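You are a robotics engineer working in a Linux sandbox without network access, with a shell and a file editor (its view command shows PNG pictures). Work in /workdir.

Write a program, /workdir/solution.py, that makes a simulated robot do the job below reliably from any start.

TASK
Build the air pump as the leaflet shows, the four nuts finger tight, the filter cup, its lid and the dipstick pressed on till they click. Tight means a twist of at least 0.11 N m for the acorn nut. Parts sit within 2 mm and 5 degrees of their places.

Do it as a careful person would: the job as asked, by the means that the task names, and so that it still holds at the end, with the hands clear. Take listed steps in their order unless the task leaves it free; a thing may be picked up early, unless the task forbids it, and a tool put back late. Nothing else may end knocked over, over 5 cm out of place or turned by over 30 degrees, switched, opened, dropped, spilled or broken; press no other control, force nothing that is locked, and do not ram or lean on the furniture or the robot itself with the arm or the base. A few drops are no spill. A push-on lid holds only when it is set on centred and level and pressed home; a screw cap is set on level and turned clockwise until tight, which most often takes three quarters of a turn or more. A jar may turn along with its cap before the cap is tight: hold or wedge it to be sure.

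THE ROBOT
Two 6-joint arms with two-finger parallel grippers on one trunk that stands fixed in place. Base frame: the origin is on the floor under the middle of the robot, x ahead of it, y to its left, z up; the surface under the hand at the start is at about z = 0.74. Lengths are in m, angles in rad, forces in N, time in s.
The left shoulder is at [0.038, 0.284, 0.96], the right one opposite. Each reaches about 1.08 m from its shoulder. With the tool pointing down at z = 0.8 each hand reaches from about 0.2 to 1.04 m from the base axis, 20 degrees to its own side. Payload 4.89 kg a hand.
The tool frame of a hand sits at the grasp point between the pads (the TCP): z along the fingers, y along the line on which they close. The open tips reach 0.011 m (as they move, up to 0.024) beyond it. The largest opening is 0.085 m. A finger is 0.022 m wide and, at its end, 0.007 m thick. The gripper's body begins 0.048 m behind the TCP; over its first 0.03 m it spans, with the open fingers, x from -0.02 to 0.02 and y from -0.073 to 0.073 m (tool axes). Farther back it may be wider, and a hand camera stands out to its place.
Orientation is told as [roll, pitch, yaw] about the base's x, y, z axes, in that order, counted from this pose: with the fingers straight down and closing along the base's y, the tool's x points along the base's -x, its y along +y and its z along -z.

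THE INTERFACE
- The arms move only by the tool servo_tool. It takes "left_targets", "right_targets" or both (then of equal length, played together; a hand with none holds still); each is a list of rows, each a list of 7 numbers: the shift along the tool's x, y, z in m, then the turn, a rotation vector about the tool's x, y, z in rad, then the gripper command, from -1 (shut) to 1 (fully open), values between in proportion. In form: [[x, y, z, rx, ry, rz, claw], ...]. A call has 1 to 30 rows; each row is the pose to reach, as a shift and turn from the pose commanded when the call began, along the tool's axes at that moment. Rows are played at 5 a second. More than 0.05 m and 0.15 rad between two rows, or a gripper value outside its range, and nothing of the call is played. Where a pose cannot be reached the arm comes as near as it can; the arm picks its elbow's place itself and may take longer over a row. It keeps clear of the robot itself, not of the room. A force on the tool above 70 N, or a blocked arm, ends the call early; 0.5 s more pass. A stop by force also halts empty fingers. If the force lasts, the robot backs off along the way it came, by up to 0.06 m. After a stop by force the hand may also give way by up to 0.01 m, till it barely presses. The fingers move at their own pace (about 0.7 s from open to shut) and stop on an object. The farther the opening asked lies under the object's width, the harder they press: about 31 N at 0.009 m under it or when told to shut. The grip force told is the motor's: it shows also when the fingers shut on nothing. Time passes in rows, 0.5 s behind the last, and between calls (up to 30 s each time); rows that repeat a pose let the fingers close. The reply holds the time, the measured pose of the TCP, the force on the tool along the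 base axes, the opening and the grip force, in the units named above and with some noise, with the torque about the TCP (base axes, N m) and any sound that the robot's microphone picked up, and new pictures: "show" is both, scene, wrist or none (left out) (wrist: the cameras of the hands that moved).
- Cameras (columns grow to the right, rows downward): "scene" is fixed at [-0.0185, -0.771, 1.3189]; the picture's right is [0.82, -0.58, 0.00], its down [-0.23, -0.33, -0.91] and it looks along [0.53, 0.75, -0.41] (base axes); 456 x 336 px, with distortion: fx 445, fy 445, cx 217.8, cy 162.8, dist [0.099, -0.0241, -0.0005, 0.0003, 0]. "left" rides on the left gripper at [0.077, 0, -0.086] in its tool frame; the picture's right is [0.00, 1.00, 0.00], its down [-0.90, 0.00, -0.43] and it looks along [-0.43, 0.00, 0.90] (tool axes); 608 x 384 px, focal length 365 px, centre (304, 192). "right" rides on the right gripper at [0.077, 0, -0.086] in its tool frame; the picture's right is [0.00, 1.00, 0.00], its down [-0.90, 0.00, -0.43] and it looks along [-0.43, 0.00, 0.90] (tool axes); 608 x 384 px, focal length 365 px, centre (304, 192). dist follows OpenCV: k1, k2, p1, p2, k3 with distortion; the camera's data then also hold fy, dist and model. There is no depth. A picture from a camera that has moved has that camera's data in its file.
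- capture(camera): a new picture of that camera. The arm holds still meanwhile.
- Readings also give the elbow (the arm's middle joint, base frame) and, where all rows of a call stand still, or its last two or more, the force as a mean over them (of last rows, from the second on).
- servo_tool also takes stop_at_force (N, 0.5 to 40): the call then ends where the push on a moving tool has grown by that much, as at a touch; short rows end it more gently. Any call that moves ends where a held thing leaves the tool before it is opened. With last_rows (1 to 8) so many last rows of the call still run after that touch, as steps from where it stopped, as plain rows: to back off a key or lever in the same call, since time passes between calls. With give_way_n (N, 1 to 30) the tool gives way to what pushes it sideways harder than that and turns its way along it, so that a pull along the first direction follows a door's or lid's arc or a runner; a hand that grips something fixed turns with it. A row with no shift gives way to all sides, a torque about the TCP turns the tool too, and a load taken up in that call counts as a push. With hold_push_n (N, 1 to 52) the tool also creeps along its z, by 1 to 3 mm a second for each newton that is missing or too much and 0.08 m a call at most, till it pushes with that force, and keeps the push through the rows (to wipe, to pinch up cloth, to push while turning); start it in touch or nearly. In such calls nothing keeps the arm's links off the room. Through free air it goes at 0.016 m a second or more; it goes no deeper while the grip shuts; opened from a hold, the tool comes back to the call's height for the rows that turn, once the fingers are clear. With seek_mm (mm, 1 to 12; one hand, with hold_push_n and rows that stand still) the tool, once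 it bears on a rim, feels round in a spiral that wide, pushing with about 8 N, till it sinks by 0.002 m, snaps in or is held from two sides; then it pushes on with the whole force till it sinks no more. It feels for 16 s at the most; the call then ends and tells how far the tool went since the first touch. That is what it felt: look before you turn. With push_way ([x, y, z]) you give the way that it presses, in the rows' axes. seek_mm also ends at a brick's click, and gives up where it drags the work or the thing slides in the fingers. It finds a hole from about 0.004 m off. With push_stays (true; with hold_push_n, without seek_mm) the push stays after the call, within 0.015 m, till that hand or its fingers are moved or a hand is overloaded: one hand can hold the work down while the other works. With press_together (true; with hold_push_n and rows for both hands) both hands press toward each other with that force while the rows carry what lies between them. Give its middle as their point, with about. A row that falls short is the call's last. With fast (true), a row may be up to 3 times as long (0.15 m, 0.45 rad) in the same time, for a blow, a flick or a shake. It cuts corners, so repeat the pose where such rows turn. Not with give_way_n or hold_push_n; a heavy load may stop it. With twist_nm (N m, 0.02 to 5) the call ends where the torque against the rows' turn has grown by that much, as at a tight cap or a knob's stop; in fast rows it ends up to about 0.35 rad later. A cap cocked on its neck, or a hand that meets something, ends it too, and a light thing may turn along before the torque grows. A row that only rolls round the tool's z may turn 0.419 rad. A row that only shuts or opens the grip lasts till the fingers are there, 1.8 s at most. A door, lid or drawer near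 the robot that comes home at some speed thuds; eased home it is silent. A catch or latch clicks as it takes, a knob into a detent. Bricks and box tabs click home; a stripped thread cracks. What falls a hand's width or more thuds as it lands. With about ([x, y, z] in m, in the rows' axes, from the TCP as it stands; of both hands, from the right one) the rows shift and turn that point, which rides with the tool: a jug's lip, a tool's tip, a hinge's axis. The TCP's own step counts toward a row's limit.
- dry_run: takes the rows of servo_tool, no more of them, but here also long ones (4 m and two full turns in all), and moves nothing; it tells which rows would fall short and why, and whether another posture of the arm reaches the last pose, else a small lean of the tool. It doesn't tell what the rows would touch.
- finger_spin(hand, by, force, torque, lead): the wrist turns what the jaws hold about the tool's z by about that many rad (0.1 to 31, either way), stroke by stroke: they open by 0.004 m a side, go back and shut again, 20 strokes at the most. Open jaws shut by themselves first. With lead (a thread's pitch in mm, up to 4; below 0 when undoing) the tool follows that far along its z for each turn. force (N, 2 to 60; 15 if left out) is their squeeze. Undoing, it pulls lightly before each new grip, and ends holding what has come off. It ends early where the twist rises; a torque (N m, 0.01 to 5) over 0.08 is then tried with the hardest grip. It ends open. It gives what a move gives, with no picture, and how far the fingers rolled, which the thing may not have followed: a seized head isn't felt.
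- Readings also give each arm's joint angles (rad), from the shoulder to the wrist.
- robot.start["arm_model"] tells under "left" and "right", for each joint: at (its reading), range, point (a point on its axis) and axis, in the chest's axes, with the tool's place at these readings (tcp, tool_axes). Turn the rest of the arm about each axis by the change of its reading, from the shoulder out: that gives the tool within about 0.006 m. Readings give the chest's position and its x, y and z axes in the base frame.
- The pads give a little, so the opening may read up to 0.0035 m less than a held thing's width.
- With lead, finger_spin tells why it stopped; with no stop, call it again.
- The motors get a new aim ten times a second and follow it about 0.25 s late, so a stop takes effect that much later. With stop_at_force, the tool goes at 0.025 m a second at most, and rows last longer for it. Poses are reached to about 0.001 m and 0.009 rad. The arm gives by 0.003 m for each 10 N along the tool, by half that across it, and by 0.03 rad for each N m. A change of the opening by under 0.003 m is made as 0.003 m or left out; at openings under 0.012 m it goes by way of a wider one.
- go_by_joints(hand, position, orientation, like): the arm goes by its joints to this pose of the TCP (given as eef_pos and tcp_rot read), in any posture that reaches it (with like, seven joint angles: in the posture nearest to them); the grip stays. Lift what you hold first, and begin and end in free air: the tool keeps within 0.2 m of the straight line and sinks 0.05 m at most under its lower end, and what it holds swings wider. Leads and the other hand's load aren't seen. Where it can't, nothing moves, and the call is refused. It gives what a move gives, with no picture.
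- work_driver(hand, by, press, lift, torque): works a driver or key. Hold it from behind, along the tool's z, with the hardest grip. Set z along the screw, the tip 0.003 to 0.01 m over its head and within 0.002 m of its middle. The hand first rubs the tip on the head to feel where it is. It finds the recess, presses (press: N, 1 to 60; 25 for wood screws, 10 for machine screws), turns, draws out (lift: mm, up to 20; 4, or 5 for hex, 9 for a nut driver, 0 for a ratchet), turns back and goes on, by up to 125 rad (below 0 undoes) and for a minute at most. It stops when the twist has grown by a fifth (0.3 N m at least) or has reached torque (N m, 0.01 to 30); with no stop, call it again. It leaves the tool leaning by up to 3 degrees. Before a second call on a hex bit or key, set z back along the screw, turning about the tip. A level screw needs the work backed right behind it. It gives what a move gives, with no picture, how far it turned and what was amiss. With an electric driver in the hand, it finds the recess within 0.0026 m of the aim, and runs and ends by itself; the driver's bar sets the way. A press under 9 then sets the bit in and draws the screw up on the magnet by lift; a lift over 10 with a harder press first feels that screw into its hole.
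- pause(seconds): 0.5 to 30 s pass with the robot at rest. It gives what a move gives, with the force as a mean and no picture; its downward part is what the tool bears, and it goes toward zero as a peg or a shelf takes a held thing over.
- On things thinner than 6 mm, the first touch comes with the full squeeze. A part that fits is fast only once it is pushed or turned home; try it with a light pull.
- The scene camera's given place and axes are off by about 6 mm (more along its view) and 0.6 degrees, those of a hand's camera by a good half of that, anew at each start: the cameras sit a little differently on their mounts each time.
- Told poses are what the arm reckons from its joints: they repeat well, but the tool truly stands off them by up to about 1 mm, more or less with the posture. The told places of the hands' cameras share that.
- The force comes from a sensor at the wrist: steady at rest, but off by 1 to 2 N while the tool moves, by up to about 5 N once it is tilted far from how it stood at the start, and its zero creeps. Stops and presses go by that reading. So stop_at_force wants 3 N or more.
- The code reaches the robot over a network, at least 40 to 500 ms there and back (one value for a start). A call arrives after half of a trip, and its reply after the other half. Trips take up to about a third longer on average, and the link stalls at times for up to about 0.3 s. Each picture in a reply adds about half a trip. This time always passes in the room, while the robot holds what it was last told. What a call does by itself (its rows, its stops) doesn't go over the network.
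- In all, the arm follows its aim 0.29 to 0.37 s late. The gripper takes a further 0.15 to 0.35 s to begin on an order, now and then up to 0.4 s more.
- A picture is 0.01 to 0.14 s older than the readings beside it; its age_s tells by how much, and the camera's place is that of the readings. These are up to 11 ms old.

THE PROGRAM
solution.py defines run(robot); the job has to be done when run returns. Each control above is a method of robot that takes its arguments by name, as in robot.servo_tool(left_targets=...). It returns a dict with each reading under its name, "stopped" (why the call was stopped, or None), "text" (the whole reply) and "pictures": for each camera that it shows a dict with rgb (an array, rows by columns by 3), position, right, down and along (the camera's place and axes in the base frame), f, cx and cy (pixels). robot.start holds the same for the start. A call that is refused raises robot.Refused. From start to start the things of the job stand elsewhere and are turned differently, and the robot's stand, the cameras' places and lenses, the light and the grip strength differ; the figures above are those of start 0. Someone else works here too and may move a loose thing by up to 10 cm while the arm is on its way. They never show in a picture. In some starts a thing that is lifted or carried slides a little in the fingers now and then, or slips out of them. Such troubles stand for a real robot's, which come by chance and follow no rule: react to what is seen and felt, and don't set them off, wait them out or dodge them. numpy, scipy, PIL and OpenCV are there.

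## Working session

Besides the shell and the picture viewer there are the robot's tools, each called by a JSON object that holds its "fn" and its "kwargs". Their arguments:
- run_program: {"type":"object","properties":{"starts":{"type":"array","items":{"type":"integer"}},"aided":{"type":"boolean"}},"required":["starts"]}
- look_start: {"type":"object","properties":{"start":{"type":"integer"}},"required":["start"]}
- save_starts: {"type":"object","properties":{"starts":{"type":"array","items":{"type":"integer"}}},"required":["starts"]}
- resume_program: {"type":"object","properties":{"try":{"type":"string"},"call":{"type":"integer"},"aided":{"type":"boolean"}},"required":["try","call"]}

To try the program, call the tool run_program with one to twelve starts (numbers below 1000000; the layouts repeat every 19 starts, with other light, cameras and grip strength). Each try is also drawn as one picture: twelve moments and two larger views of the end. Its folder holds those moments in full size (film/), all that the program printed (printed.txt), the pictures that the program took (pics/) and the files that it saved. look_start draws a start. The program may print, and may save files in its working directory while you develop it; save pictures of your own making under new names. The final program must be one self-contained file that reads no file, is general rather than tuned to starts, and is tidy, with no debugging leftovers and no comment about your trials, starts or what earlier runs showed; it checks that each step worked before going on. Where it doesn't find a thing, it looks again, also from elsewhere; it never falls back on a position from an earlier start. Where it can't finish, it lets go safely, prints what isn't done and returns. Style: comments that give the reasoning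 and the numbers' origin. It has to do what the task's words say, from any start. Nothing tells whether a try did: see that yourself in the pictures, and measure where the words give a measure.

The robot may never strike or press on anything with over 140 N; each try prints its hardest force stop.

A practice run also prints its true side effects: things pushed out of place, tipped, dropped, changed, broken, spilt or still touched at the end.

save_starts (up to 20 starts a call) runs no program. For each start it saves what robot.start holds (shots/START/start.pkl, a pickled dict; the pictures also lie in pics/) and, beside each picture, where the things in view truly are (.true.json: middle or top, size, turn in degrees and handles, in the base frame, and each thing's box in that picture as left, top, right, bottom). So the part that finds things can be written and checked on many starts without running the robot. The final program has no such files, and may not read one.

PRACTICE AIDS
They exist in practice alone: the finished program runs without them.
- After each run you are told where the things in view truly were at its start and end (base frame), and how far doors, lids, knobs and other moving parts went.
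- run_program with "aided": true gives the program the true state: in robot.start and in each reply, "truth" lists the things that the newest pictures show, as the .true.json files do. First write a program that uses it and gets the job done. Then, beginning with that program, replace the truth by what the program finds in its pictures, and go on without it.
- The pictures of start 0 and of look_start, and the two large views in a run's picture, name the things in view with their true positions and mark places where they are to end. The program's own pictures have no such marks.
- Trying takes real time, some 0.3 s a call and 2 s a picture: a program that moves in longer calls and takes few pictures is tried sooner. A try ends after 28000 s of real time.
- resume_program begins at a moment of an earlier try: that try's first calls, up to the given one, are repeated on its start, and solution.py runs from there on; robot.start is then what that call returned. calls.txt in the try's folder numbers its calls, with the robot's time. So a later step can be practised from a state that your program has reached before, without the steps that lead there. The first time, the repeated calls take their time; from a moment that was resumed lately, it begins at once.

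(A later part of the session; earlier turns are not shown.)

```bash
cd /workdir; cat src/a_geometry.py src/b_arm.py
```

```text
"""Builds the air pump of the leaflet with two arms and their hand cameras.

The program measures the pump and its own camera mounts, surveys the bench, and then takes the
leaflet's steps in order. Each part is found, looked at closely, gripped, looked at again in the
fingers, set in by feel and checked in a last picture. Lengths are in m, angles in rad, forces in N.
Sizes of parts, bench fittings and gripper were measured in calibrated hand-camera pictures.
"""
import dataclasses
import functools
import itertools
import math

import cv2
import numpy as np
from scipy.spatial import ConvexHull
from scipy.spatial.transform import Rotation

MM = 0.001
DEG = np.pi / 180
UP = np.array([0.0, 0.0, 1.0])
DOWNWARD = np.diag([-1.0, 1.0, -1.0])      # the tool's axes at roll = pitch = yaw = 0


class Failed(Exception):
    """A step cannot be done; the message tells why."""


class Mishap(Exception):
    """A move met something or the part left the fingers; the step may be tried again."""


# ---------------------------------------------------------------------------------------------
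# Geometry. A pose is a 4 x 4 matrix.
# ---------------------------------------------------------------------------------------------
def pose(position=(0, 0, 0), axes=None):
    result = np.eye(4)
    result[:3, 3] = position
    if axes is not None:
        result[:3, :3] = axes
    return result


def turn(x=0.0, y=0.0, z=0.0):
    """The rotation matrix of a rotation vector."""
    return cv2.Rodrigues(np.array([x, y, z], float))[0]


UPRIGHT, ON_SIDE, UPSIDE_DOWN = np.eye(3), turn(x=np.pi / 2), turn(x=np.pi)


def rotation_vector(axes):
    return Rotation.from_matrix(axes).as_rotvec()


def inverse(frame):
    return pose(-frame[:3, :3].T @ frame[:3, 3], frame[:3, :3].T)


def apply(frame, points):
    return np.asarray(points, float) @ frame[:3, :3].T + frame[:3, 3]


def shifted(frame, shift):
    return pose(frame[:3, 3] + shift, frame[:3, :3])


def backed(frame, distance):
    """A tool pose drawn back along its fingers."""
    return shifted(frame, -distance * frame[:3, 2])


def unit(vector):
    return vector / (np.linalg.norm(vector, axis=-1, keepdims=True) + 1e-12)


def heading(angle):
    return np.array([math.cos(angle), math.sin(angle), 0.0])


def bearing(vector):
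    return math.atan2(vector[1], vector[0])


def wrap(angle, period=2 * np.pi):
    return (angle + period / 2) % period - period / 2


def angle_between(a, b):
    return np.arccos(np.clip(unit(a) @ unit(b), -1, 1))


def tool_axes(side, lean=0.0):
    """Fingers down, the camera toward the bearing `side`, the hand leaning that way by `lean`."""
    return turn(z=side + np.pi) @ turn(y=-lean) @ DOWNWARD


class Solids:
    """Boxes with rounded upright edges (a full rounding makes a cylinder) to keep clear of.

    With `slack` they count as that much smaller all round.
    """

    def __init__(self, items, slack=0.0):
        self.slack = slack
        self.into = np.array([inverse(frame) for frame, _, _ in items])
        self.middle = np.array([frame[:3, 3] for frame, _, _ in items])
        self.half = np.array([half for _, half, _ in items], float)
        self.rounding = np.array([rounding for _, _, rounding in items], float)

    def distances(self, points, which=slice(None)):
        """Signed distances, solids by points."""
        into, half, rounding = self.into[which], self.half[which], self.rounding[which, None]
        local = np.abs(points @ into[:, :3, :3].transpose(0, 2, 1) + into[:, None, :3, 3])
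        x, y, z = (local - half[:, None]).transpose(2, 0, 1)
        x, y = x + rounding, y + rounding
        side = np.hypot(np.maximum(x, 0), np.maximum(y, 0)) + np.minimum(np.maximum(x, y), 0) - rounding
        return np.hypot(np.maximum(side, 0), np.maximum(z, 0)) + np.minimum(np.maximum(side, z), 0) + self.slack

    def clearance(self, balls):
        """The least gap to a set of balls (x, y, z, radius), or to each of a stack of sets; 3 cm at most."""
        flat = balls.reshape(-1, 4)
        low, high = flat[:, :3].min(0), flat[:, :3].max(0)
        extent = math.dist(low, high) / 2 + flat[:, 3].max()
        near = np.flatnonzero(self.distances((low + high)[None] / 2)[:, 0] < extent + 0.03)
        gaps = (self.distances(flat[:, :3], near) - flat[:, 3]).min(0, initial=0.03)
        return gaps.reshape(balls.shape[:-1]).min(-1)

    def hide(self, eye, points):
        """Which of the points lie behind a solid; the last 6 mm before a point are not tested."""
        points = np.atleast_2d(points)
        ends = points + 6 * MM * unit(eye - points)
        samples = ends[:, None] + (eye - ends)[:, None] * np.linspace(0, 1, 40)[:, None] ** 1.5
        return (self.distances(samples.reshape(-1, 3)).min(0).reshape(len(points), -1) < 0).any(1)


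def block(frame, x, y, z, rounding=0.0):
    """A solid given by its ranges in mm along the axes of `frame`."""
    low, high = np.array([x, y, z], float).T * MM
    return frame @ pose((low + high) / 2), (high - low) / 2, rounding * MM


def post(frame, x, y, radius, z):
    return block(frame, (x - radius, x + radius), (y - radius, y + radius), z, radius)


def box_balls(x, y, z, spacing, radius):
    """Balls over the surface of a box that is given by its ranges; everything in mm."""
    ticks = [np.linspace(low, high, int(np.ceil((high - low) / spacing)) + 1) for low, high in (x, y, z)]
    grid = np.stack(np.meshgrid(*ticks, indexing="ij"), -1)
    shell = np.ones(grid.shape[:3], bool)
    shell[1:-1, 1:-1, 1:-1] = False
    return np.c_[grid[shell], np.full(shell.sum(), radius)] * MM


def rod_balls(start, end, radius, count):
    start, end = np.append(start, radius), np.append(end, radius)
    return start + (end - start) * (np.arange(count) / (count - 1))[:, None]


def moved_balls(frames, balls):
    """Balls carried to a pose, or to each of a stack of poses."""
    moved = np.empty(frames.shape[:-2] + balls.shape)
    moved[..., :3] = balls[:, :3] @ frames[..., :3, :3].swapaxes(-1, -2) + frames[..., None, :3, 3]
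    moved[..., 3] = balls[:, 3]
    return moved
# ---------------------------------------------------------------------------------------------
# The arms
# ---------------------------------------------------------------------------------------------
OPEN = 0.085
# Link lengths of robot.start["arm_model"]: upper arm, forearm, the wrist's side offset, the link
# between the wrist joints, and from the last of them to the TCP.
UPPER_ARM, FOREARM, WRIST_OFFSET, WRIST_LINK, TOOL_LENGTH = 0.425, 0.392, 0.134, 0.1, 0.242
GIVE = 0.0003       # m a newton by which the arm yields along the tool; half of that across it
# The joint ranges, less a margin that also keeps the elbow and the wrist from lying straight.
# Swung inward by more than 1 rad, an arm would come near the other one's shoulder.
JOINT_RANGES = [(-2.0, 1.02), (-1.3, 1.9), (0.2, 2.82), (-1.1, 4.7), (0.3, 2.8), (-3.02, 3.02)]
# The hand camera's nominal place in the tool frame; its columns are right, down and along.
CAMERA_MOUNT = pose((0.0768, 0, -0.0866), turn(y=-25.45 * DEG) @ turn(z=90 * DEG))


def tip_reach(gap):
    """How far the finger tips stand beyond the TCP: each swings on a link 57.5 mm long."""
    return np.sqrt(0.0575 ** 2 - (gap / 2 - 0.0057) ** 2) - 0.033


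@functools.lru_cache(maxsize=64)
def gripper_balls(gap):
    """The hand in the tool frame, in groups. The radii are the safety margins."""
    g, tip = gap / MM / 2, tip_reach(gap) / MM
    finger = np.vstack([box_balls((-11, 11), (g, g + 7.5), (tip - 38, tip), 7.6, 0.3),
                        box_balls((-8, 8), (g + 14, g + 14), (tip - 38, tip - 7), 8, 1)])
    links = np.vstack([box_balls((-19, 19), (g, g + 22), (tip - 42, tip - 42), 13, 3),
                       box_balls((-19, 19), (g + 33, g + 33), (tip - 52, tip - 52), 10, 4),
                       box_balls((-19, 19), (47 + 0.6 * g,) * 2, (-60, -60), 10, 5),
                       box_balls((-19, 19), (60 + 0.25 * g,) * 2, (-95, -75), 10, 5)])
    mirror = np.array([1, -1, 1, 1])
    body = np.vstack([box_balls((-20, 20), (-40, 40), (-85, -63), 14, 6),
                      box_balls((-54, -35), (-18, 18), (-119, -84), 12, 7),     # the box opposite the camera
                      box_balls((66, 98), (-22, 22), (-114, -84), 12, 7),       # the camera
                      rod_balls((0.04, 0, -0.125), (0.07, 0, -0.11), 0.02, 3),  # its bracket
                      rod_balls((0, 0, -0.12), (0, 0, -0.26), 0.047, 7)])
    return [np.vstack([finger, finger * mirror]), np.vstack([links, links * mirror]), body]


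class Arm:
    """One arm: its kinematics, its commanded pose and its moves."""

    def __init__(self, robot, name):
        self.robot, self.name = robot, name
        self.side = 1 if name == "left" else -1
        # The left arm is the right one's mirror image, so one set of formulas serves both.
        self.mirror = np.diag([1.0, -self.side, 1.0, 1.0])
        shoulder = np.add(robot.start["chest position"], robot.start["arm_model"][name]["point"][0])
        self.shoulder = apply(self.mirror, shoulder)
        self.reply = robot.start
        self.offset = np.zeros(3)      # added to its readings, so that both arms agree on the pump's place
        self.mount = CAMERA_MOUNT
        self.aim = self.measured
        self.opening = self.gap
        self.sureness = 0              # free moves since the commanded pose was last unknown
        self.load = None               # balls round the held part, in the tool frame
        self.unloaded = np.zeros(3)
        self.bound_for = self.aim      # the goal of its last travel
        self.shunned = []              # goals that led to a mishap
        self.sounds = []

    def reading(self, what):
        return self.reply[f"{self.name}_{what}"]

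    @property
    def measured(self):
        axes = Rotation.from_euler("xyz", self.reading("tcp_rot")).as_matrix() @ DOWNWARD
        return pose(self.offset + self.reading("eef_pos"), axes)

    @property
    def gap(self):
        return self.reading("finger_gap")

    def joints(self, tool, margin=0.0):
        """The six joint angles for a tool pose, elbow up, or None where it is out of reach."""
        tool = self.mirror @ tool @ self.mirror
        wrist = tool[:3, 3] - TOOL_LENGTH * tool[:3, 2] - self.shoulder
        radius = math.hypot(wrist[0], wrist[1])
        if radius < WRIST_OFFSET + 0.08:
            return None
        pan = bearing(wrist) - math.asin(WRIST_OFFSET / radius)
        out, across = (np.array([heading(pan), heading(pan + np.pi / 2)]) @ tool[:3, :3]).tolist()
        pitch = math.atan2(-out[2], -tool[2, 2])
        link = [math.cos(pitch) * out[axis] - math.sin(pitch) * tool[2, axis] for axis in (0, 1)]
        far = math.sqrt(radius ** 2 - WRIST_OFFSET ** 2) - WRIST_LINK * math.cos(pitch)
        high = wrist[2] + WRIST_LINK * math.sin(pitch)
        bend = (far ** 2 + high ** 2 - UPPER_ARM ** 2 - FOREARM ** 2) / (2 * UPPER_ARM * FOREARM)
        if abs(bend) >= 1:
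            return None
        elbow = math.acos(bend)
        lift = math.atan2(far, high) - math.atan2(FOREARM * math.sin(elbow), UPPER_ARM + FOREARM * bend)
        angles = (pan, lift, elbow, lift + elbow - pitch, math.acos(max(-1, min(1, across[2]))),
                  math.atan2(link[1], -link[0]))
        inside = all(low + margin < angle < high - margin for angle, (low, high) in zip(angles, JOINT_RANGES))
        return np.array(angles) if inside else None

    def forward(self, angles):
        """The tool pose at these joint angles, and balls round the forearm and the wrist."""
        pan, lift, elbow, tilt, swing, roll = angles
        out, across = heading(pan), heading(pan + np.pi / 2)

        def limb(angle):
            return math.sin(angle) * out + math.cos(angle) * UP

        pitch = lift + elbow - tilt
        link = limb(pitch + np.pi / 2)
        z = math.cos(swing) * across - math.sin(swing) * limb(pitch)
        third = -math.cos(swing) * limb(pitch) - math.sin(swing) * across
        x, y = -math.cos(roll) * link - math.sin(roll) * third, math.sin(roll) * link - math.cos(roll) * third
        bend = self.shoulder + UPPER_ARM * limb(lift)
        end = bend + FOREARM * limb(lift + elbow)
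        first = end + WRIST_OFFSET * across
        second = first + WRIST_LINK * link
        tool = pose(second + TOOL_LENGTH * z, np.array([x, y, z]).T)
        balls = np.vstack([rod_balls(bend, end, 0.06, 8), rod_balls(end - 0.02 * across, first, 0.06, 5),
                           rod_balls(first - 0.02 * link, second, 0.055, 4)])
        return self.mirror @ tool @ self.mirror, moved_balls(self.mirror, balls)

    def clearance(self, tool, hand, solids):
        """The least gap of the hand (groups of balls) and the arm to the solids; -1 if out of reach."""
        angles = self.joints(tool)
        if angles is None:
            return -1.0
        links = self.forward(angles)[1]
        # The hand must not fold back onto its own forearm either.
        body = apply(tool, [(0, 0, 0), (0, 0, -0.08), (0.08, 0, -0.1)])
        least = 1.0 if np.linalg.norm(body[:, None] - links[:10, :3], axis=2).min() > 0.12 else -1.0
        for balls in [moved_balls(tool, group) for group in hand] + [links]:
            least = min(least, solids.clearance(balls))
            if least < -0.01:
                break
        return least

    def strain(self, tool):
        """How awkward a pose is: 0 with a level wrist and a well bent elbow, more where it went wrong before."""
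        angles = self.joints(tool, 0.08)     # the margin leaves room for small moves from there
        if angles is None:
            return np.inf
        pan, lift, elbow, tilt, swing, roll = angles.tolist()
        tried = sum(math.dist(tool[:3, 3], other[:3, 3]) < 0.08 and np.linalg.norm(tool - other) < 0.6
                    for other in self.shunned)
        if tried > 2:
            return np.inf
        return ((lift + elbow - tilt) ** 2 + 0.5 * (swing - np.pi / 2) ** 2 + 0.03 * roll ** 2
                + 2 * max(0.0, 0.8 - elbow, pan - 0.7) + max(0.0, elbow - 2.4) + 4 * tried)

    def escape(self, end, height, hand, solids):
        """The corners of a free way up to a height: upright, along the fingers, with a step aside or slanting off."""
        def free(a, b):
            return all(self.clearance(tool, hand, solids) > least for tool in line(a, b, 0.018)[1:])

        rise = height - end[2, 3]
        if rise < MM:
            return [end]
        least = min(0.003, self.clearance(end, hand, solids) - 0.002)
        ways = [UP, -end[:3, 2] / max(0.4, -end[2, 2])]
        sides = [heading(side) for side in np.arange(8) * np.pi / 4]
        for first in [min(rise, 0.03) * way for way in ways] + [0.005 * UP + 0.035 * side for side in sides]:
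            bend = shifted(end, first)
            for second in ways + [UP + 0.4 * side for side in sides] if free(end, bend) else ():
                top = shifted(bend, max(0, rise - first[2]) * second)
                if self.clearance(top, hand, solids) > 0.01 and free(bend, top):
                    return [end, bend, top]
        return None

    def path(self, start, goal, solids):
        """Legs of free poses from the start to the goal: direct if that is clear, else up, across and down."""
        def room(tool):
            return self.clearance(tool, hand, solids)

        def across(a, b):
            """A way by the joints. It keeps 12 mm off, but near its ends it may be as tight as they are."""
            first, last = self.joints(a), self.joints(b)
            count = int(max(np.abs(last - first) / (0.03, 0.04, 0.05, 0.08, 0.08, 0.12))) + 2
            poses = [self.forward(angles)[0] for angles in np.linspace(first, last, count)]
            ends = [(end[:3, 3], room(end) - 0.002) for end in (a, b)]
            free = all(room(tool) > min(0.012, *(gap + 0.1 * math.dist(tool[:3, 3], end) for end, gap in ends))
                       for tool in poses[count // 2:] + poses[:count // 2])
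            return poses if free else None

        if self.joints(start) is None or self.joints(goal) is None:
            return None
        hand = gripper_balls(self.opening) + ([] if self.load is None else [self.load])
        for height in min(start[2, 3], goal[2, 3]) + np.array([0, 0.04, 0.08, 0.13, 0.18, 0.24, 0.3, 0.36]):
            up = self.escape(start, height, hand, solids)
            down = up and self.escape(goal, height, hand, solids)
            over = down and across(up[-1], down[-1])
            if over:
                return [up, over, down[::-1]]
        return None

    def travel(self, goal, solids):
        """Goes to a pose through free air."""
        self.bound_for = goal
        legs = self.path(self.aim, goal, solids)
        if legs is None:
            # Between two awkward postures the way leads by an easy one, high over the bench.
            easy = pose((0.55, 0.25 * self.side, 1.1), DOWNWARD)
            halves = self.path(self.aim, easy, solids), self.path(easy, goal, solids)
            if None in halves:
                self.shunned += [goal] * 2
                raise Mishap(f"the {self.name} hand has no free way")
            legs = halves[0] + halves[1]
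        rows = []
        for leg in legs:
            rows.append(leg[0])     # the lagging arm would cut the corner, so it is given a row's time here
            for before, tool in zip(leg, leg[1:]):
                if not small_step(rows[-1], tool) and before is not rows[-1]:
                    rows.append(before)
            rows += leg[1:][-1:]
        self.move(*rows[1:])

    def play(self, poses, **options):
        """Plays up to 30 poses as one call and keeps track of the commanded pose."""
        back = inverse(self.aim)
        claw = float(np.clip(2 * self.opening / OPEN - 1, -1, 1))
        rows = [[*map(float, (back @ tool)[:3, 3]), *map(float, rotation_vector((back @ tool)[:3, :3])), claw]
                for tool in poses]
        self.note(self.robot.servo_tool(**{self.name + "_targets": rows}, **options))
        if not self.reply["stopped"]:
            self.aim = poses[-1]
            return False
        # After a stop the commanded pose lies on the rows' line, as far along as the tool got.
        passed = [tool for a, b in zip([self.aim] + poses, poses) for tool in line(a, b, 0.2 * MM, 0.002)]
        here = self.measured
        self.aim = min(passed, key=lambda tool: np.linalg.norm(tool[:3, 3] - here[:3, 3])
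                       + 0.01 * np.linalg.norm(tool[:3, :3] - here[:3, :3]))
        return True

    def note(self, reply):
        self.reply = reply
        if reply.get("heard"):
            self.sounds.append(str(reply["heard"]))

    def move(self, *poses, step=0.04):
        """Straight moves that are to meet nothing."""
        rows = [tool for a, b in zip((self.aim,) + poses, poses) for tool in line(a, b, step)[1:]]
        # Twenty rows turn by less than half a turn, past which a rotation vector would flip.
        for first in range(0, len(rows), 20):
            if self.play(rows[first:first + 20]):
                self.sureness = 0
                raise Mishap(f"the {self.name} hand was stopped: {self.reply['stopped']}")
        arrived = len(line(self.aim, self.measured, 0.01, 0.06)) == 2
        self.anchor()
        if not arrived:
            raise Mishap(f"the {self.name} hand fell short")

    def anchor(self):
        """Ties the commanded pose to the readings; for free air only, where the arm is not bent.

        The arm comes to rest on a grid of about 1 mm and 9 mrad, so one reading is a poor guess of
        the commanded pose. The readings are averaged, the more the longer nothing has upset it.
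        """
        error = inverse(self.aim) @ self.measured
        if np.linalg.norm(error[:3, 3]) > 2.5 * MM or np.linalg.norm(rotation_vector(error[:3, :3])) > 0.02:
            self.sureness = 0
        self.sureness += 1
        self.aim = self.aim @ pose(error[:3, 3] * max(0.25, 1 / self.sureness),
                                   turn(*rotation_vector(error[:3, :3]) * max(0.1, 1 / self.sureness)))

    def settle(self, goal, within=0.5 * MM):
        """Goes to a pose close by, and tries up to three times for the nearest point of the grid."""
        self.move(goal)
        for _ in range(3):
            error = goal[:3, 3] - self.measured[:3, 3]
            if np.hypot(*error[:2]) < within and abs(error[2]) < 2 * within:
                break
            self.play([shifted(self.aim, 0.8 * error)])

    def feel(self, shift, force, step=4 * MM):
        """Moves in a straight line till the push has grown by `force`; tells whether it did."""
        rows = line(self.aim, shifted(self.aim, shift), step)[1:]
        return any(self.play(rows[first:first + 30], stop_at_force=force) for first in range(0, len(rows), 30))

    def grip(self, opening):
        self.opening = float(np.clip(opening, 0, OPEN))
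        self.play([self.aim])

    def force(self):
        """The force on the tool at rest."""
        self.play([self.aim] * 2)
        return np.array(self.reading("mean force"))

    def tare(self):
        """Notes what the sensor reads in free air, as that changes with the load and the hand's tilt."""
        self.unloaded = self.force()

    def ease(self):
        """Takes back a push, so that the hand does not spring when it lets go."""
        for _ in range(4):
            push = self.force() - self.unloaded
            if np.linalg.norm(push) < 2.5:
                break
            along = self.aim[:3, 2]
            self.play([shifted(self.aim, 0.5 * GIVE * (push + (push @ along) * along))])
        # The arm is no longer bent, so it stands where it is told to.
        self.aim, self.sureness = pose(self.measured[:3, 3], self.aim[:3, :3]), 0

    def press(self, force, **options):
        """Pushes straight down with a force; gives the tool's pose under that push."""
        aim = self.aim
        self.play([aim] * 10, hold_push_n=force, push_way=[float(part) for part in -aim[2, :3]], **options)
        self.aim, pressed = aim, self.measured
        self.ease()
        return pressed

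    def picture(self):
        """A view from the hand's camera, once the arm has come to rest."""
        self.play([self.aim] * 2, show="wrist")
        return HandView(self.reply["pictures"][self.name], self.measured[:3, 3], self.gap, self.mount)

    def rebase(self, shift):
        self.offset = self.offset + shift
        self.aim = shifted(self.aim, shift)


def line(a, b, step, swing=0.14):
    """Poses from a to b, both included, no more than `step` and `swing` apart."""
    shift, rotation = b[:3, 3] - a[:3, 3], rotation_vector(a[:3, :3].T @ b[:3, :3])
    count = max(1, int(np.ceil(max(np.linalg.norm(shift) / step, np.linalg.norm(rotation) / swing))))
    return [pose(a[:3, 3] + share * shift, a[:3, :3] @ turn(*share * rotation))
            for share in np.linspace(0, 1, count + 1)]


def small_step(a, b):
    return len(line(a, b, 0.04)) == 2
```

```bash
cd /workdir; cat src/d_parts.py src/f_grasps.py
```

```text
# ---------------------------------------------------------------------------------------------
# The kit. A part's frame is at the middle of its underside, turned as it sits on the pump. The
# pump's frame is on the bench under the piston, with x toward the flywheel.
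# ---------------------------------------------------------------------------------------------
STUDS = [(19.5, 31), (-19.5, -31), (19.5, -31), (-19.5, 31)]        # crosswise, as nuts are tightened
DECK, STUD_TOP, TUBE, TUBE_TOP, POCKET, SPIGOT = 84.5, 195.4, -52.3, 61.2, 11.6, 4.0
PUMP = Shape(
    [prism(slab(114, 140.2, 1, 0, x=-11.1), 6.3), lathe((109.4, 50.6), (109.4, 65.9))[:, ::-1] + (0, 0, 58.1)]
    + [lathe((7.7, DECK), (7.7, STUD_TOP - 1.3), (5.2, STUD_TOP), x=x, y=y) for x, y in STUDS],
    rims=[slab(58.1, 82.3, 7.8, DECK), ring(32, 134.8), ring(11.9, TUBE_TOP, TUBE), ring(21.8, TUBE_TOP, TUBE)]
    + [ring(5.2, STUD_TOP, x, y) for x, y in STUDS]
    + [ring(6.5, 8.6, x, y) for x in (-56.2, 34.1) for y in (60.4, -60.4)],
    screens=[np.vstack([slab(76, 100, 14, 6), slab(76, 100, 14, 76), slab(64, 88, 10, DECK - 0.5)]),
             lathe((36, 100), (36, 134.5)), lathe((21.8, 0), (21.8, TUBE_TOP), x=TUBE)])


@dataclasses.dataclass(eq=False)
class Kind:
    name: str
    shape: Shape
    paint: str
    turns: int                  # in how many turns about its axis it is the same; 0 for a round one
    width: float                # mm between the pads, which close along its x
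    waist: float                # mm: the height at which the pads take it
    depths: tuple               # mm by which the finger tips may reach past the waist, the best first
    rests: tuple = (UPRIGHT,)   # the ways it can lie
    count: int = 1
    levels: tuple = (0, 9)      # mm over the bench at which it may rest, the likeliest first
    crosswise: float = None     # mm between pads that close along its y, where that is another grip
    face: Shape = None          # the flat outline by which it is sought, if not by its colour

    @property
    def height(self):
        return self.shape.corners[:, 2].max()

    def resting(self, rest, spot, yaw):
        """Its pose when it rests with its waist over a spot of a level surface."""
        axes = turn(z=yaw) @ rest
        waist = axes[:, 2] * self.waist * MM * (1, 1, 0)
        return pose(spot - waist - (self.shape.corners @ axes[2]).min() * UP, axes)

    def boxes(self):
        """Its bodies as ranges in mm with a rounding."""
        for body in self.shape.bodies:
            low, high = body.min(0) / MM, body.max(0) / MM
            radius = np.linalg.norm(body[:, :2] / MM - (low + high)[:2] / 2, axis=1).max()
            yield *zip(low, high), (high - low)[:2].min() / 2 if radius < 0.51 * (high - low)[:2].max() else 0


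def flat(*loops):
    return Shape([], loops)


PLATE_FACE = flat(slab(58, 82, 8, 0), *(ring(9.2, 0, x, y) for x, y in STUDS))


def plate(name, paint, thickness, openings, depths, waist=None, extras=(), **more):
    """A part with the stack's outline and the four holes for the studs."""
    top = slab(58, 82, 8, thickness)
    holes = [ring(9.2, thickness, x, y) for x, y in STUDS] + [ring(size, thickness, 0, y) for size, y in openings]
    shape = Shape([prism(slab(58, 82, 8, 0), thickness), *extras], [top] if thickness > 5 else [], holes)
    return Kind(name, shape, paint, 1 if extras else 2, 58, thickness / 2 if waist is None else waist, depths,
                crosswise=None if extras else 82, face=PLATE_FACE, **more)


def valve(name, paint):
    return Kind(name, Shape([lathe((16.7, 0), (16.7, 13.5)), lathe((5, 13.5), (5, 15.7))], [ring(16.7, 13.5)]),
                paint, 0, 16.7, 9.5, (3.5, 2), (UPRIGHT, ON_SIDE))


def nut_shape():
    foot, shoulder = ring(16.2, 0, corners=6), ring(16.2, 12.5, corners=6)
    dome = lathe((13, 12.5), *[(13 * np.cos(angle), 13.5 + 6.5 * np.sin(angle)) for angle in np.linspace(0, 1.4, 5)])
    flats = [[foot[side - 1], foot[side], shoulder[side], shoulder[side - 1]] for side in (0, 2, 4)]
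    return Shape([np.vstack([foot, shoulder]), dome], flats)


NIPPLE = [lathe(*steps)[:, [0, 2, 1]] * (1, -1, 1) + (0, 0, 11.5)
          for steps in ([(14, 41), (14, 46)], [(7.5, 46), (7.5, 57.6)])]
RACKED = (21, 9, 0)         # on the board's rails, on the board, on the bench
BASE_GASKET = plate("base gasket", "green", 1.5, [(40.2, 0)], (5, 3, 0.4), levels=RACKED)
CYLINDER = plate("finned cylinder", "red", 60, [(44.6, 0)], (12, 4), waist=50)
COPPER_GASKET = plate("copper gasket", "copper", 2, [(41.2, 0)], (5, 3, 0.4), levels=RACKED)
VALVE_PLATE = plate("valve plate", "metal", 8, [(18.2, POCKET), (18.2, -POCKET)], (6, 3), levels=RACKED)
INTAKE_VALVE, OUTLET_VALVE = valve("intake valve", "blue"), valve("outlet valve", "brass")
HEAD_GASKET = plate("head gasket", "dark grey", 1.5, [(19.5, POCKET), (19.5, -POCKET)], (5, 3, 0.4), levels=RACKED)
HEAD = plate("cylinder head", "metal", 26, [], (9, 5, 2), waist=18,
             extras=[lathe((12.2, 26), (12.2, 33.2), y=SPIGOT), *NIPPLE])
WASHER = Kind("washer", Shape([lathe((16.6, 0), (16.6, 1.6))], holes=[ring(9, 1.6)]), "metal", 0, 16.8, 0.8,
              (2.5, 0.4), count=4, levels=(19, 9, 0), face=flat(ring(16.6, 0), ring(9, 0)))
NUT = Kind("acorn nut", nut_shape(), "brass", 6, 16.2, 9.5, (6.5, 4, 2.5, 1.5), (ON_SIDE, UPRIGHT), count=4, crosswise=14)
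CUP = Kind("filter cup", Shape([lathe((43, 0), (43, 10)), lathe((38.6, 10), (38.6, 18.5))], [ring(32.5, 18.5)]),
           "black", 0, 43, 6, (3, 1.5))
ELEMENT = Kind("filter element", Shape([lathe((30, 0), (30, 23))], [ring(30, 23)], [ring(13.5, 23)]),
               "brass", 0, 30, 17, (4, 2), (UPRIGHT, ON_SIDE))
LID = Kind("filter lid", Shape([lathe((44.8, 0), (44.8, 27.5), (42, 29))], [ring(42, 29)]), "orange", 0, 44.8, 18, (7, 3))
DIPSTICK = Kind("dipstick", Shape([lathe((3.8, 0), (3.8, 38.5)), lathe((11.5, 38.5), (11.5, 46)),
                                   lathe((20, 46), (20, 63))]), "brass", 0, 20, 55, (6, 3), (ON_SIDE,))
KINDS = [BASE_GASKET, CYLINDER, COPPER_GASKET, VALVE_PLATE, INTAKE_VALVE, OUTLET_VALVE, HEAD_GASKET, HEAD,
         WASHER, NUT, CUP, ELEMENT, LID, DIPSTICK]


@dataclasses.dataclass(eq=False)
class Part:
    kind: Kind
    frame: np.ndarray
    score: float = 0.0

    @property
    def waist(self):
        return apply(self.frame, (0, 0, self.kind.waist * MM))

    @property
    def lying(self):
        return self.frame[2, 2] < 0.5

    def solids(self):
        return [block(self.frame, *box) for box in self.kind.boxes()]
# ---------------------------------------------------------------------------------------------
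# Choosing how to take a part and how to set it down
# ---------------------------------------------------------------------------------------------
FROM_ABOVE = np.array([[0, 1, 0], [1, 0, 0], [0, 0, -1.0]])     # the tool in a part's frame, closing along its x
STEEPEST = 64 * DEG     # a hand that leans more has its wrist on the bench


@dataclasses.dataclass
class Hold:
    """A way to hold a part: the tool's pose in the part's frame, and the opening on it."""
    tool: np.ndarray
    width: float
    cost: float
    rough: bool = False     # the part will turn in the closing fingers, so its pose there is not known


@dataclasses.dataclass
class Transfer:
    arm: Arm
    hold: Hold
    opening: float          # before the grip
    goal: np.ndarray        # the part's pose when it is let go
    cost: float


@dataclasses.dataclass
class Seat:
    """Where a part is to end. It meets what guides it `entry` mm above that."""
    kind: Kind
    frame: np.ndarray
    entry: float
    span: float                              # mm between finger tips that press on its top
    clicks: bool = False
    leans: tuple = (0, 9, -9, 18, -18)       # degrees between the hand and the part's axis

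    def raised(self, height):
        return shifted(self.frame, height * MM * UP)


def hold_at(waist, axes, width, across, depth, cost, rough=False):
    """The hold that has the waist `depth` mm from the finger tips and `across` mm off the pads' middle."""
    place = waist - axes @ (across * MM, 0, tip_reach(width * MM) - depth * MM)
    return Hold(pose(place, axes), width * MM, cost, rough)


def holds_of(kind, leans):
    """The holds of a kind with the hand at these angles (degrees) to its axis, the surest first."""
    grips = [(0, kind.width)] + ([(90, kind.crosswise)] if kind.crosswise else [])
    if kind.turns == 1:
        grips.append((180, kind.width))
    offsets = (0, 12, -12, 24, -24) if kind.width > 50 else (0, 2.5, -2.5, 5, -5)
    holds = [hold_at(kind.waist * MM * UP, turn(z=spin * DEG) @ turn(x=lean * DEG) @ FROM_ABOVE, width, across, depth,
                     0.5 * rank + 1.5 * abs(across) / max(offsets) + 3 * (width > 80))
             for spin, width in grips for lean in leans for across in offsets for rank, depth in enumerate(kind.depths)]
    return sorted(holds, key=lambda hold: hold.cost)


def rough_holds(part):
    """Holds that are not square to a part, for one that lies too close to something for a true hold."""
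    corners = part.kind.shape.corners @ part.frame[:3, :3].T
    middle = (part.kind.height / 2 if part.kind.height < 0.03 else part.kind.waist * MM) * UP
    holds = []
    for side, lean, cant, depth in itertools.product(np.arange(0, 360, 15) * DEG, np.arange(-45, 46, 15) * DEG,
                                                     (0, 12, -12), (4, 2)):
        axes = tool_axes(side, lean) @ turn(x=cant * DEG)
        width = np.ptp(corners @ axes[:, 1]) / MM
        if width < min(80, 1.6 * part.kind.width):
            # A leaning hand takes the part with the lower half of its pads, to keep their corners off the bench.
            holds.append(hold_at(middle, part.frame[:3, :3].T @ axes, width, -7 * axes[2, 0], depth,
                                 4 + width / 20 + abs(lean) + abs(cant) / 8 - depth / 8, rough=True))
    return sorted(holds, key=lambda hold: hold.cost)


def depth_of(kind, hold):
    """How far the tool has to draw back till its finger tips are clear of the part."""
    return tip_reach(hold.width) - apply(inverse(hold.tool), kind.shape.corners)[:, 2].min()


@functools.cache
def same_turns(kind):
    """The turns about its axis that leave a part as it is."""
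    count = kind.turns or 24
    return np.array([pose(axes=turn(z=2 * np.pi * step / count)) for step in range(count)])


def cheapest(arm, tools, openings, solids, bound=np.inf):
    """The cost and number of the tool pose with least against it: an awkward arm, a leaning hand, little room.

    The cost is inf if none can be had at all the openings for less than `bound`.
    """
    tools = np.array(tools)
    leans = np.arccos(np.minimum(1, -tools[:, 2, 2].clip(-1)))
    # The two fingers have to reach down about equally far.
    costs = np.array([2 * lean ** 2 + 0.6 * arm.strain(tool) if lean < STEEPEST and abs(tool[2, 1]) < 0.25 else np.inf
                      for tool, lean in zip(tools, leans)])
    hands = [gripper_balls(round(opening, 4)) for opening in openings]
    groups = ([(fingers, 3 * MM, 0.25) for fingers, _, _ in hands] + [(links, 12 * MM, 0.5) for _, links, _ in hands]
              + [(hands[0][2], 12 * MM, 1.0)])
    for balls, ample, weight in groups:
        alive = np.flatnonzero(costs < bound)
        if len(alive):
            room = solids.clearance(moved_balls(tools[alive], balls))
            costs[alive] += np.where(room < 0, np.inf, weight * np.maximum(0, 1 - room / ample))
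    for number in np.argsort(costs):
        # The arm also has to be able to come and go.
        tool = tools[number]
        if costs[number] < bound and all(
                arm.clearance(near, [], solids) > 0.005 and solids.clearance(moved_balls(near, hands[0][2])) > 0
                for near in (tool, backed(tool, 0.02), backed(tool, 0.04), shifted(tool, 0.025 * UP))):
            if arm.escape(backed(tool, 0.04), tool[2, 3] + 0.24, hands[0][2:], solids):
                return costs[number], number
    return np.inf, None


def best_pick(arm, part, hold, solids, bound):
    """The cheapest of a hold's equal turns on a part as it lies: the cost, the turned hold, the opening."""
    best = np.inf, hold, OPEN
    turned = hold.tool[None] if hold.rough else same_turns(part.kind) @ hold.tool
    for margin, extra in ((6 * MM, 0), (3 * MM, 0.8)):      # between each pad and the part, before they close
        opening = min(OPEN, hold.width + 2 * margin)
        cost, number = cheapest(arm, part.frame @ turned, (opening, hold.width), solids, min(bound, best[0]) - extra)
        if number is not None:
            best = cost + extra, dataclasses.replace(hold, tool=turned[number]), opening
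    return best


def best_place(arm, hold, goals, solids, bound=np.inf):
    """The cheapest of some poses to let a held part go at, and its cost."""
    cost, number = cheapest(arm, goals @ hold.tool, (min(OPEN, hold.width + 7 * MM), hold.width), solids, bound)
    return cost, None if number is None else goals[number]


def release_pose(arm, hold, seat, solids):
    """The cost of bringing a part to its seat with a hold, and the lowest pose down to which the hand can go along."""
    for height in (*range(8), *range(8, 80, 4)):
        if height < max(1, seat.entry - 6):
            cost, goal = best_place(arm, hold, seat.raised(height) @ same_turns(seat.kind), solids)
            if goal is not None:
                return cost + min(1.0, height / 8), goal
    return np.inf, None


class Planner:
    """The ways to bring one part nearer to its seat. Each gives a Transfer, or None if it cannot be done."""

    def __init__(self, bench, arms, part, seat):
        self.bench, self.arms, self.seat, self.kind = bench, arms, seat, part.kind
        self.origin, self.solids = part.waist, bench.solids([part])

    def transfer(self, part, holds, place):
        """A cheap way to take the part with one of the holds; `place` gives the cost and pose of letting it go.

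        The first arm is preferred. The surest holds come first, so the search ends after a few finds.
        """
        best, finds = Transfer(None, None, OPEN, None, np.inf), 0
        for hold, (rank, arm) in itertools.product(holds, enumerate(self.arms)):
            if hold.cost >= best.cost - 0.3 or finds == 12:
                break
            cost = hold.cost + 0.6 * rank
            pick_cost, turned, opening = best_pick(arm, part, hold, self.solids, best.cost - cost)
            if pick_cost < np.inf:
                place_cost, goal = place(arm, turned)
                finds += goal is not None
                if cost + pick_cost + place_cost < best.cost:
                    best = Transfer(arm, turned, opening, goal, cost + pick_cost + place_cost)
        return best if finds else None

    def spots(self):
        """Roomy spots on the bench, from which an arm can take the part on to its seat; the nearest first."""
        def reaches(arm, point):
            return any(arm.joints(pose(point + 0.03 * UP, tool_axes(side))) is not None for side in (0, np.pi))

        seat = self.seat.frame[:3, 3]
        arms = [arm for arm in self.arms if reaches(arm, seat)]
        spots = np.array([self.bench.spot(x, y) for x in range(-185, 101, 15) for y in range(-540, 451, 15)])
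        room = self.solids.distances(spots + 5 * MM * UP)[1:].min(0) - self.kind.width * MM / 2
        costs = (np.linalg.norm(spots - self.origin, axis=1) + np.linalg.norm(spots - seat, axis=1)
                 + 12 * np.maximum(0, 0.06 - room))
        chosen = []
        for index in np.argsort(costs):
            spot = spots[index]
            if (room[index] > 0.025 and len(chosen) < 12 and all(math.dist(spot, other) > 0.05 for other in chosen)
                    and any(reaches(arm, spot * 1.03) for arm in arms)):
                chosen.append(spot)
        return chosen

    def set_down(self, arm, hold, choices):
        """The cost and pose of the best place on the bench; `choices` are stacks of poses, the likeliest first."""
        # A finger's corner may reach the bench first; the part then drops these last millimetres.
        hand = moved_balls(choices[0][0] @ hold.tool, np.vstack(gripper_balls(hold.width)))
        drop = max(0.6 * MM, self.bench.height + 0.2 * MM - (hand[:, 2] - hand[:, 3]).min())
        best = np.inf, None
        for number, goals in enumerate(choices if drop < 3.5 * MM else ()):
            extra = 0.1 * number + drop / (3 * MM)
            cost, goal = best_place(arm, hold, pose(drop * UP) @ goals, self.solids, best[0] - extra)
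            if goal is not None:
                best = cost + extra, shifted(goal, -drop * UP)
        return best

    def to_seat(self, part):
        holds = holds_of(self.kind, self.seat.leans)
        if self.kind is NUT:        # to be turned, it is held by two flats on the tool's axis
            holds = [hold for hold in holds if hold.width < 15 * MM and np.hypot(*hold.tool[:2, 3]) < 0.1 * MM]
        return self.transfer(part, holds, lambda arm, hold: release_pose(arm, hold, self.seat, self.solids))

    def to_stand(self, part):
        """Stands the part upright where it is easily taken again."""
        if self.kind is DIPSTICK or not self.spots:
            return None
        # A lying part is taken with the hand leaning one way and let go with it leaning the other way.
        leans = (54, -54, 45, -45, 36, -36) if part.lying else (0, 9, -9, 18, -18, 27, -27, 36, -36)
        choices = [np.array([self.kind.resting(UPRIGHT, spot, yaw) for yaw in np.arange(0, 360, 20) * DEG])
                   for spot in self.spots]
        return self.transfer(part, holds_of(self.kind, leans), lambda arm, hold: self.set_down(arm, hold, choices))

    def to_open_spot(self, part):
        """Moves a part, as it rests, to where the hand has room to take it on, or just out of another one's way."""
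        holds = holds_of(self.kind, range(-126, 127, 9)) + rough_holds(part)
        holds = list(itertools.islice((hold for hold in holds if any(
            best_pick(arm, part, hold, self.solids, np.inf)[0] < np.inf for arm in self.arms)), 60))
        # To take a lying part on, the hand leans toward its top; the easiest such postures are tried first.
        options = [(min(arm.strain(pose(spot, tool_axes(way + side * np.pi, (0.5 - side) * 80 * DEG)))
                        for arm in self.arms for side in (0, 1)) + 0.15 * number, way, spot)
                   for number, spot in enumerate(self.spots if holds else ()) for way in np.arange(0, 360, 45) * DEG]
        for _, way, spot in sorted(options, key=lambda option: option[0])[:40]:
            goal = self.kind.resting(part.frame[:3, :3], spot, way - bearing(part.frame[:3, 2]))
            transfer = self.transfer(part, holds, lambda arm, hold: self.set_down(arm, hold, [goal[None]]))
            if transfer and (self.kind is not self.seat.kind or self.to_seat(Part(self.kind, goal))
                             or self.to_stand(Part(self.kind, goal))):
                return transfer
        return None
```

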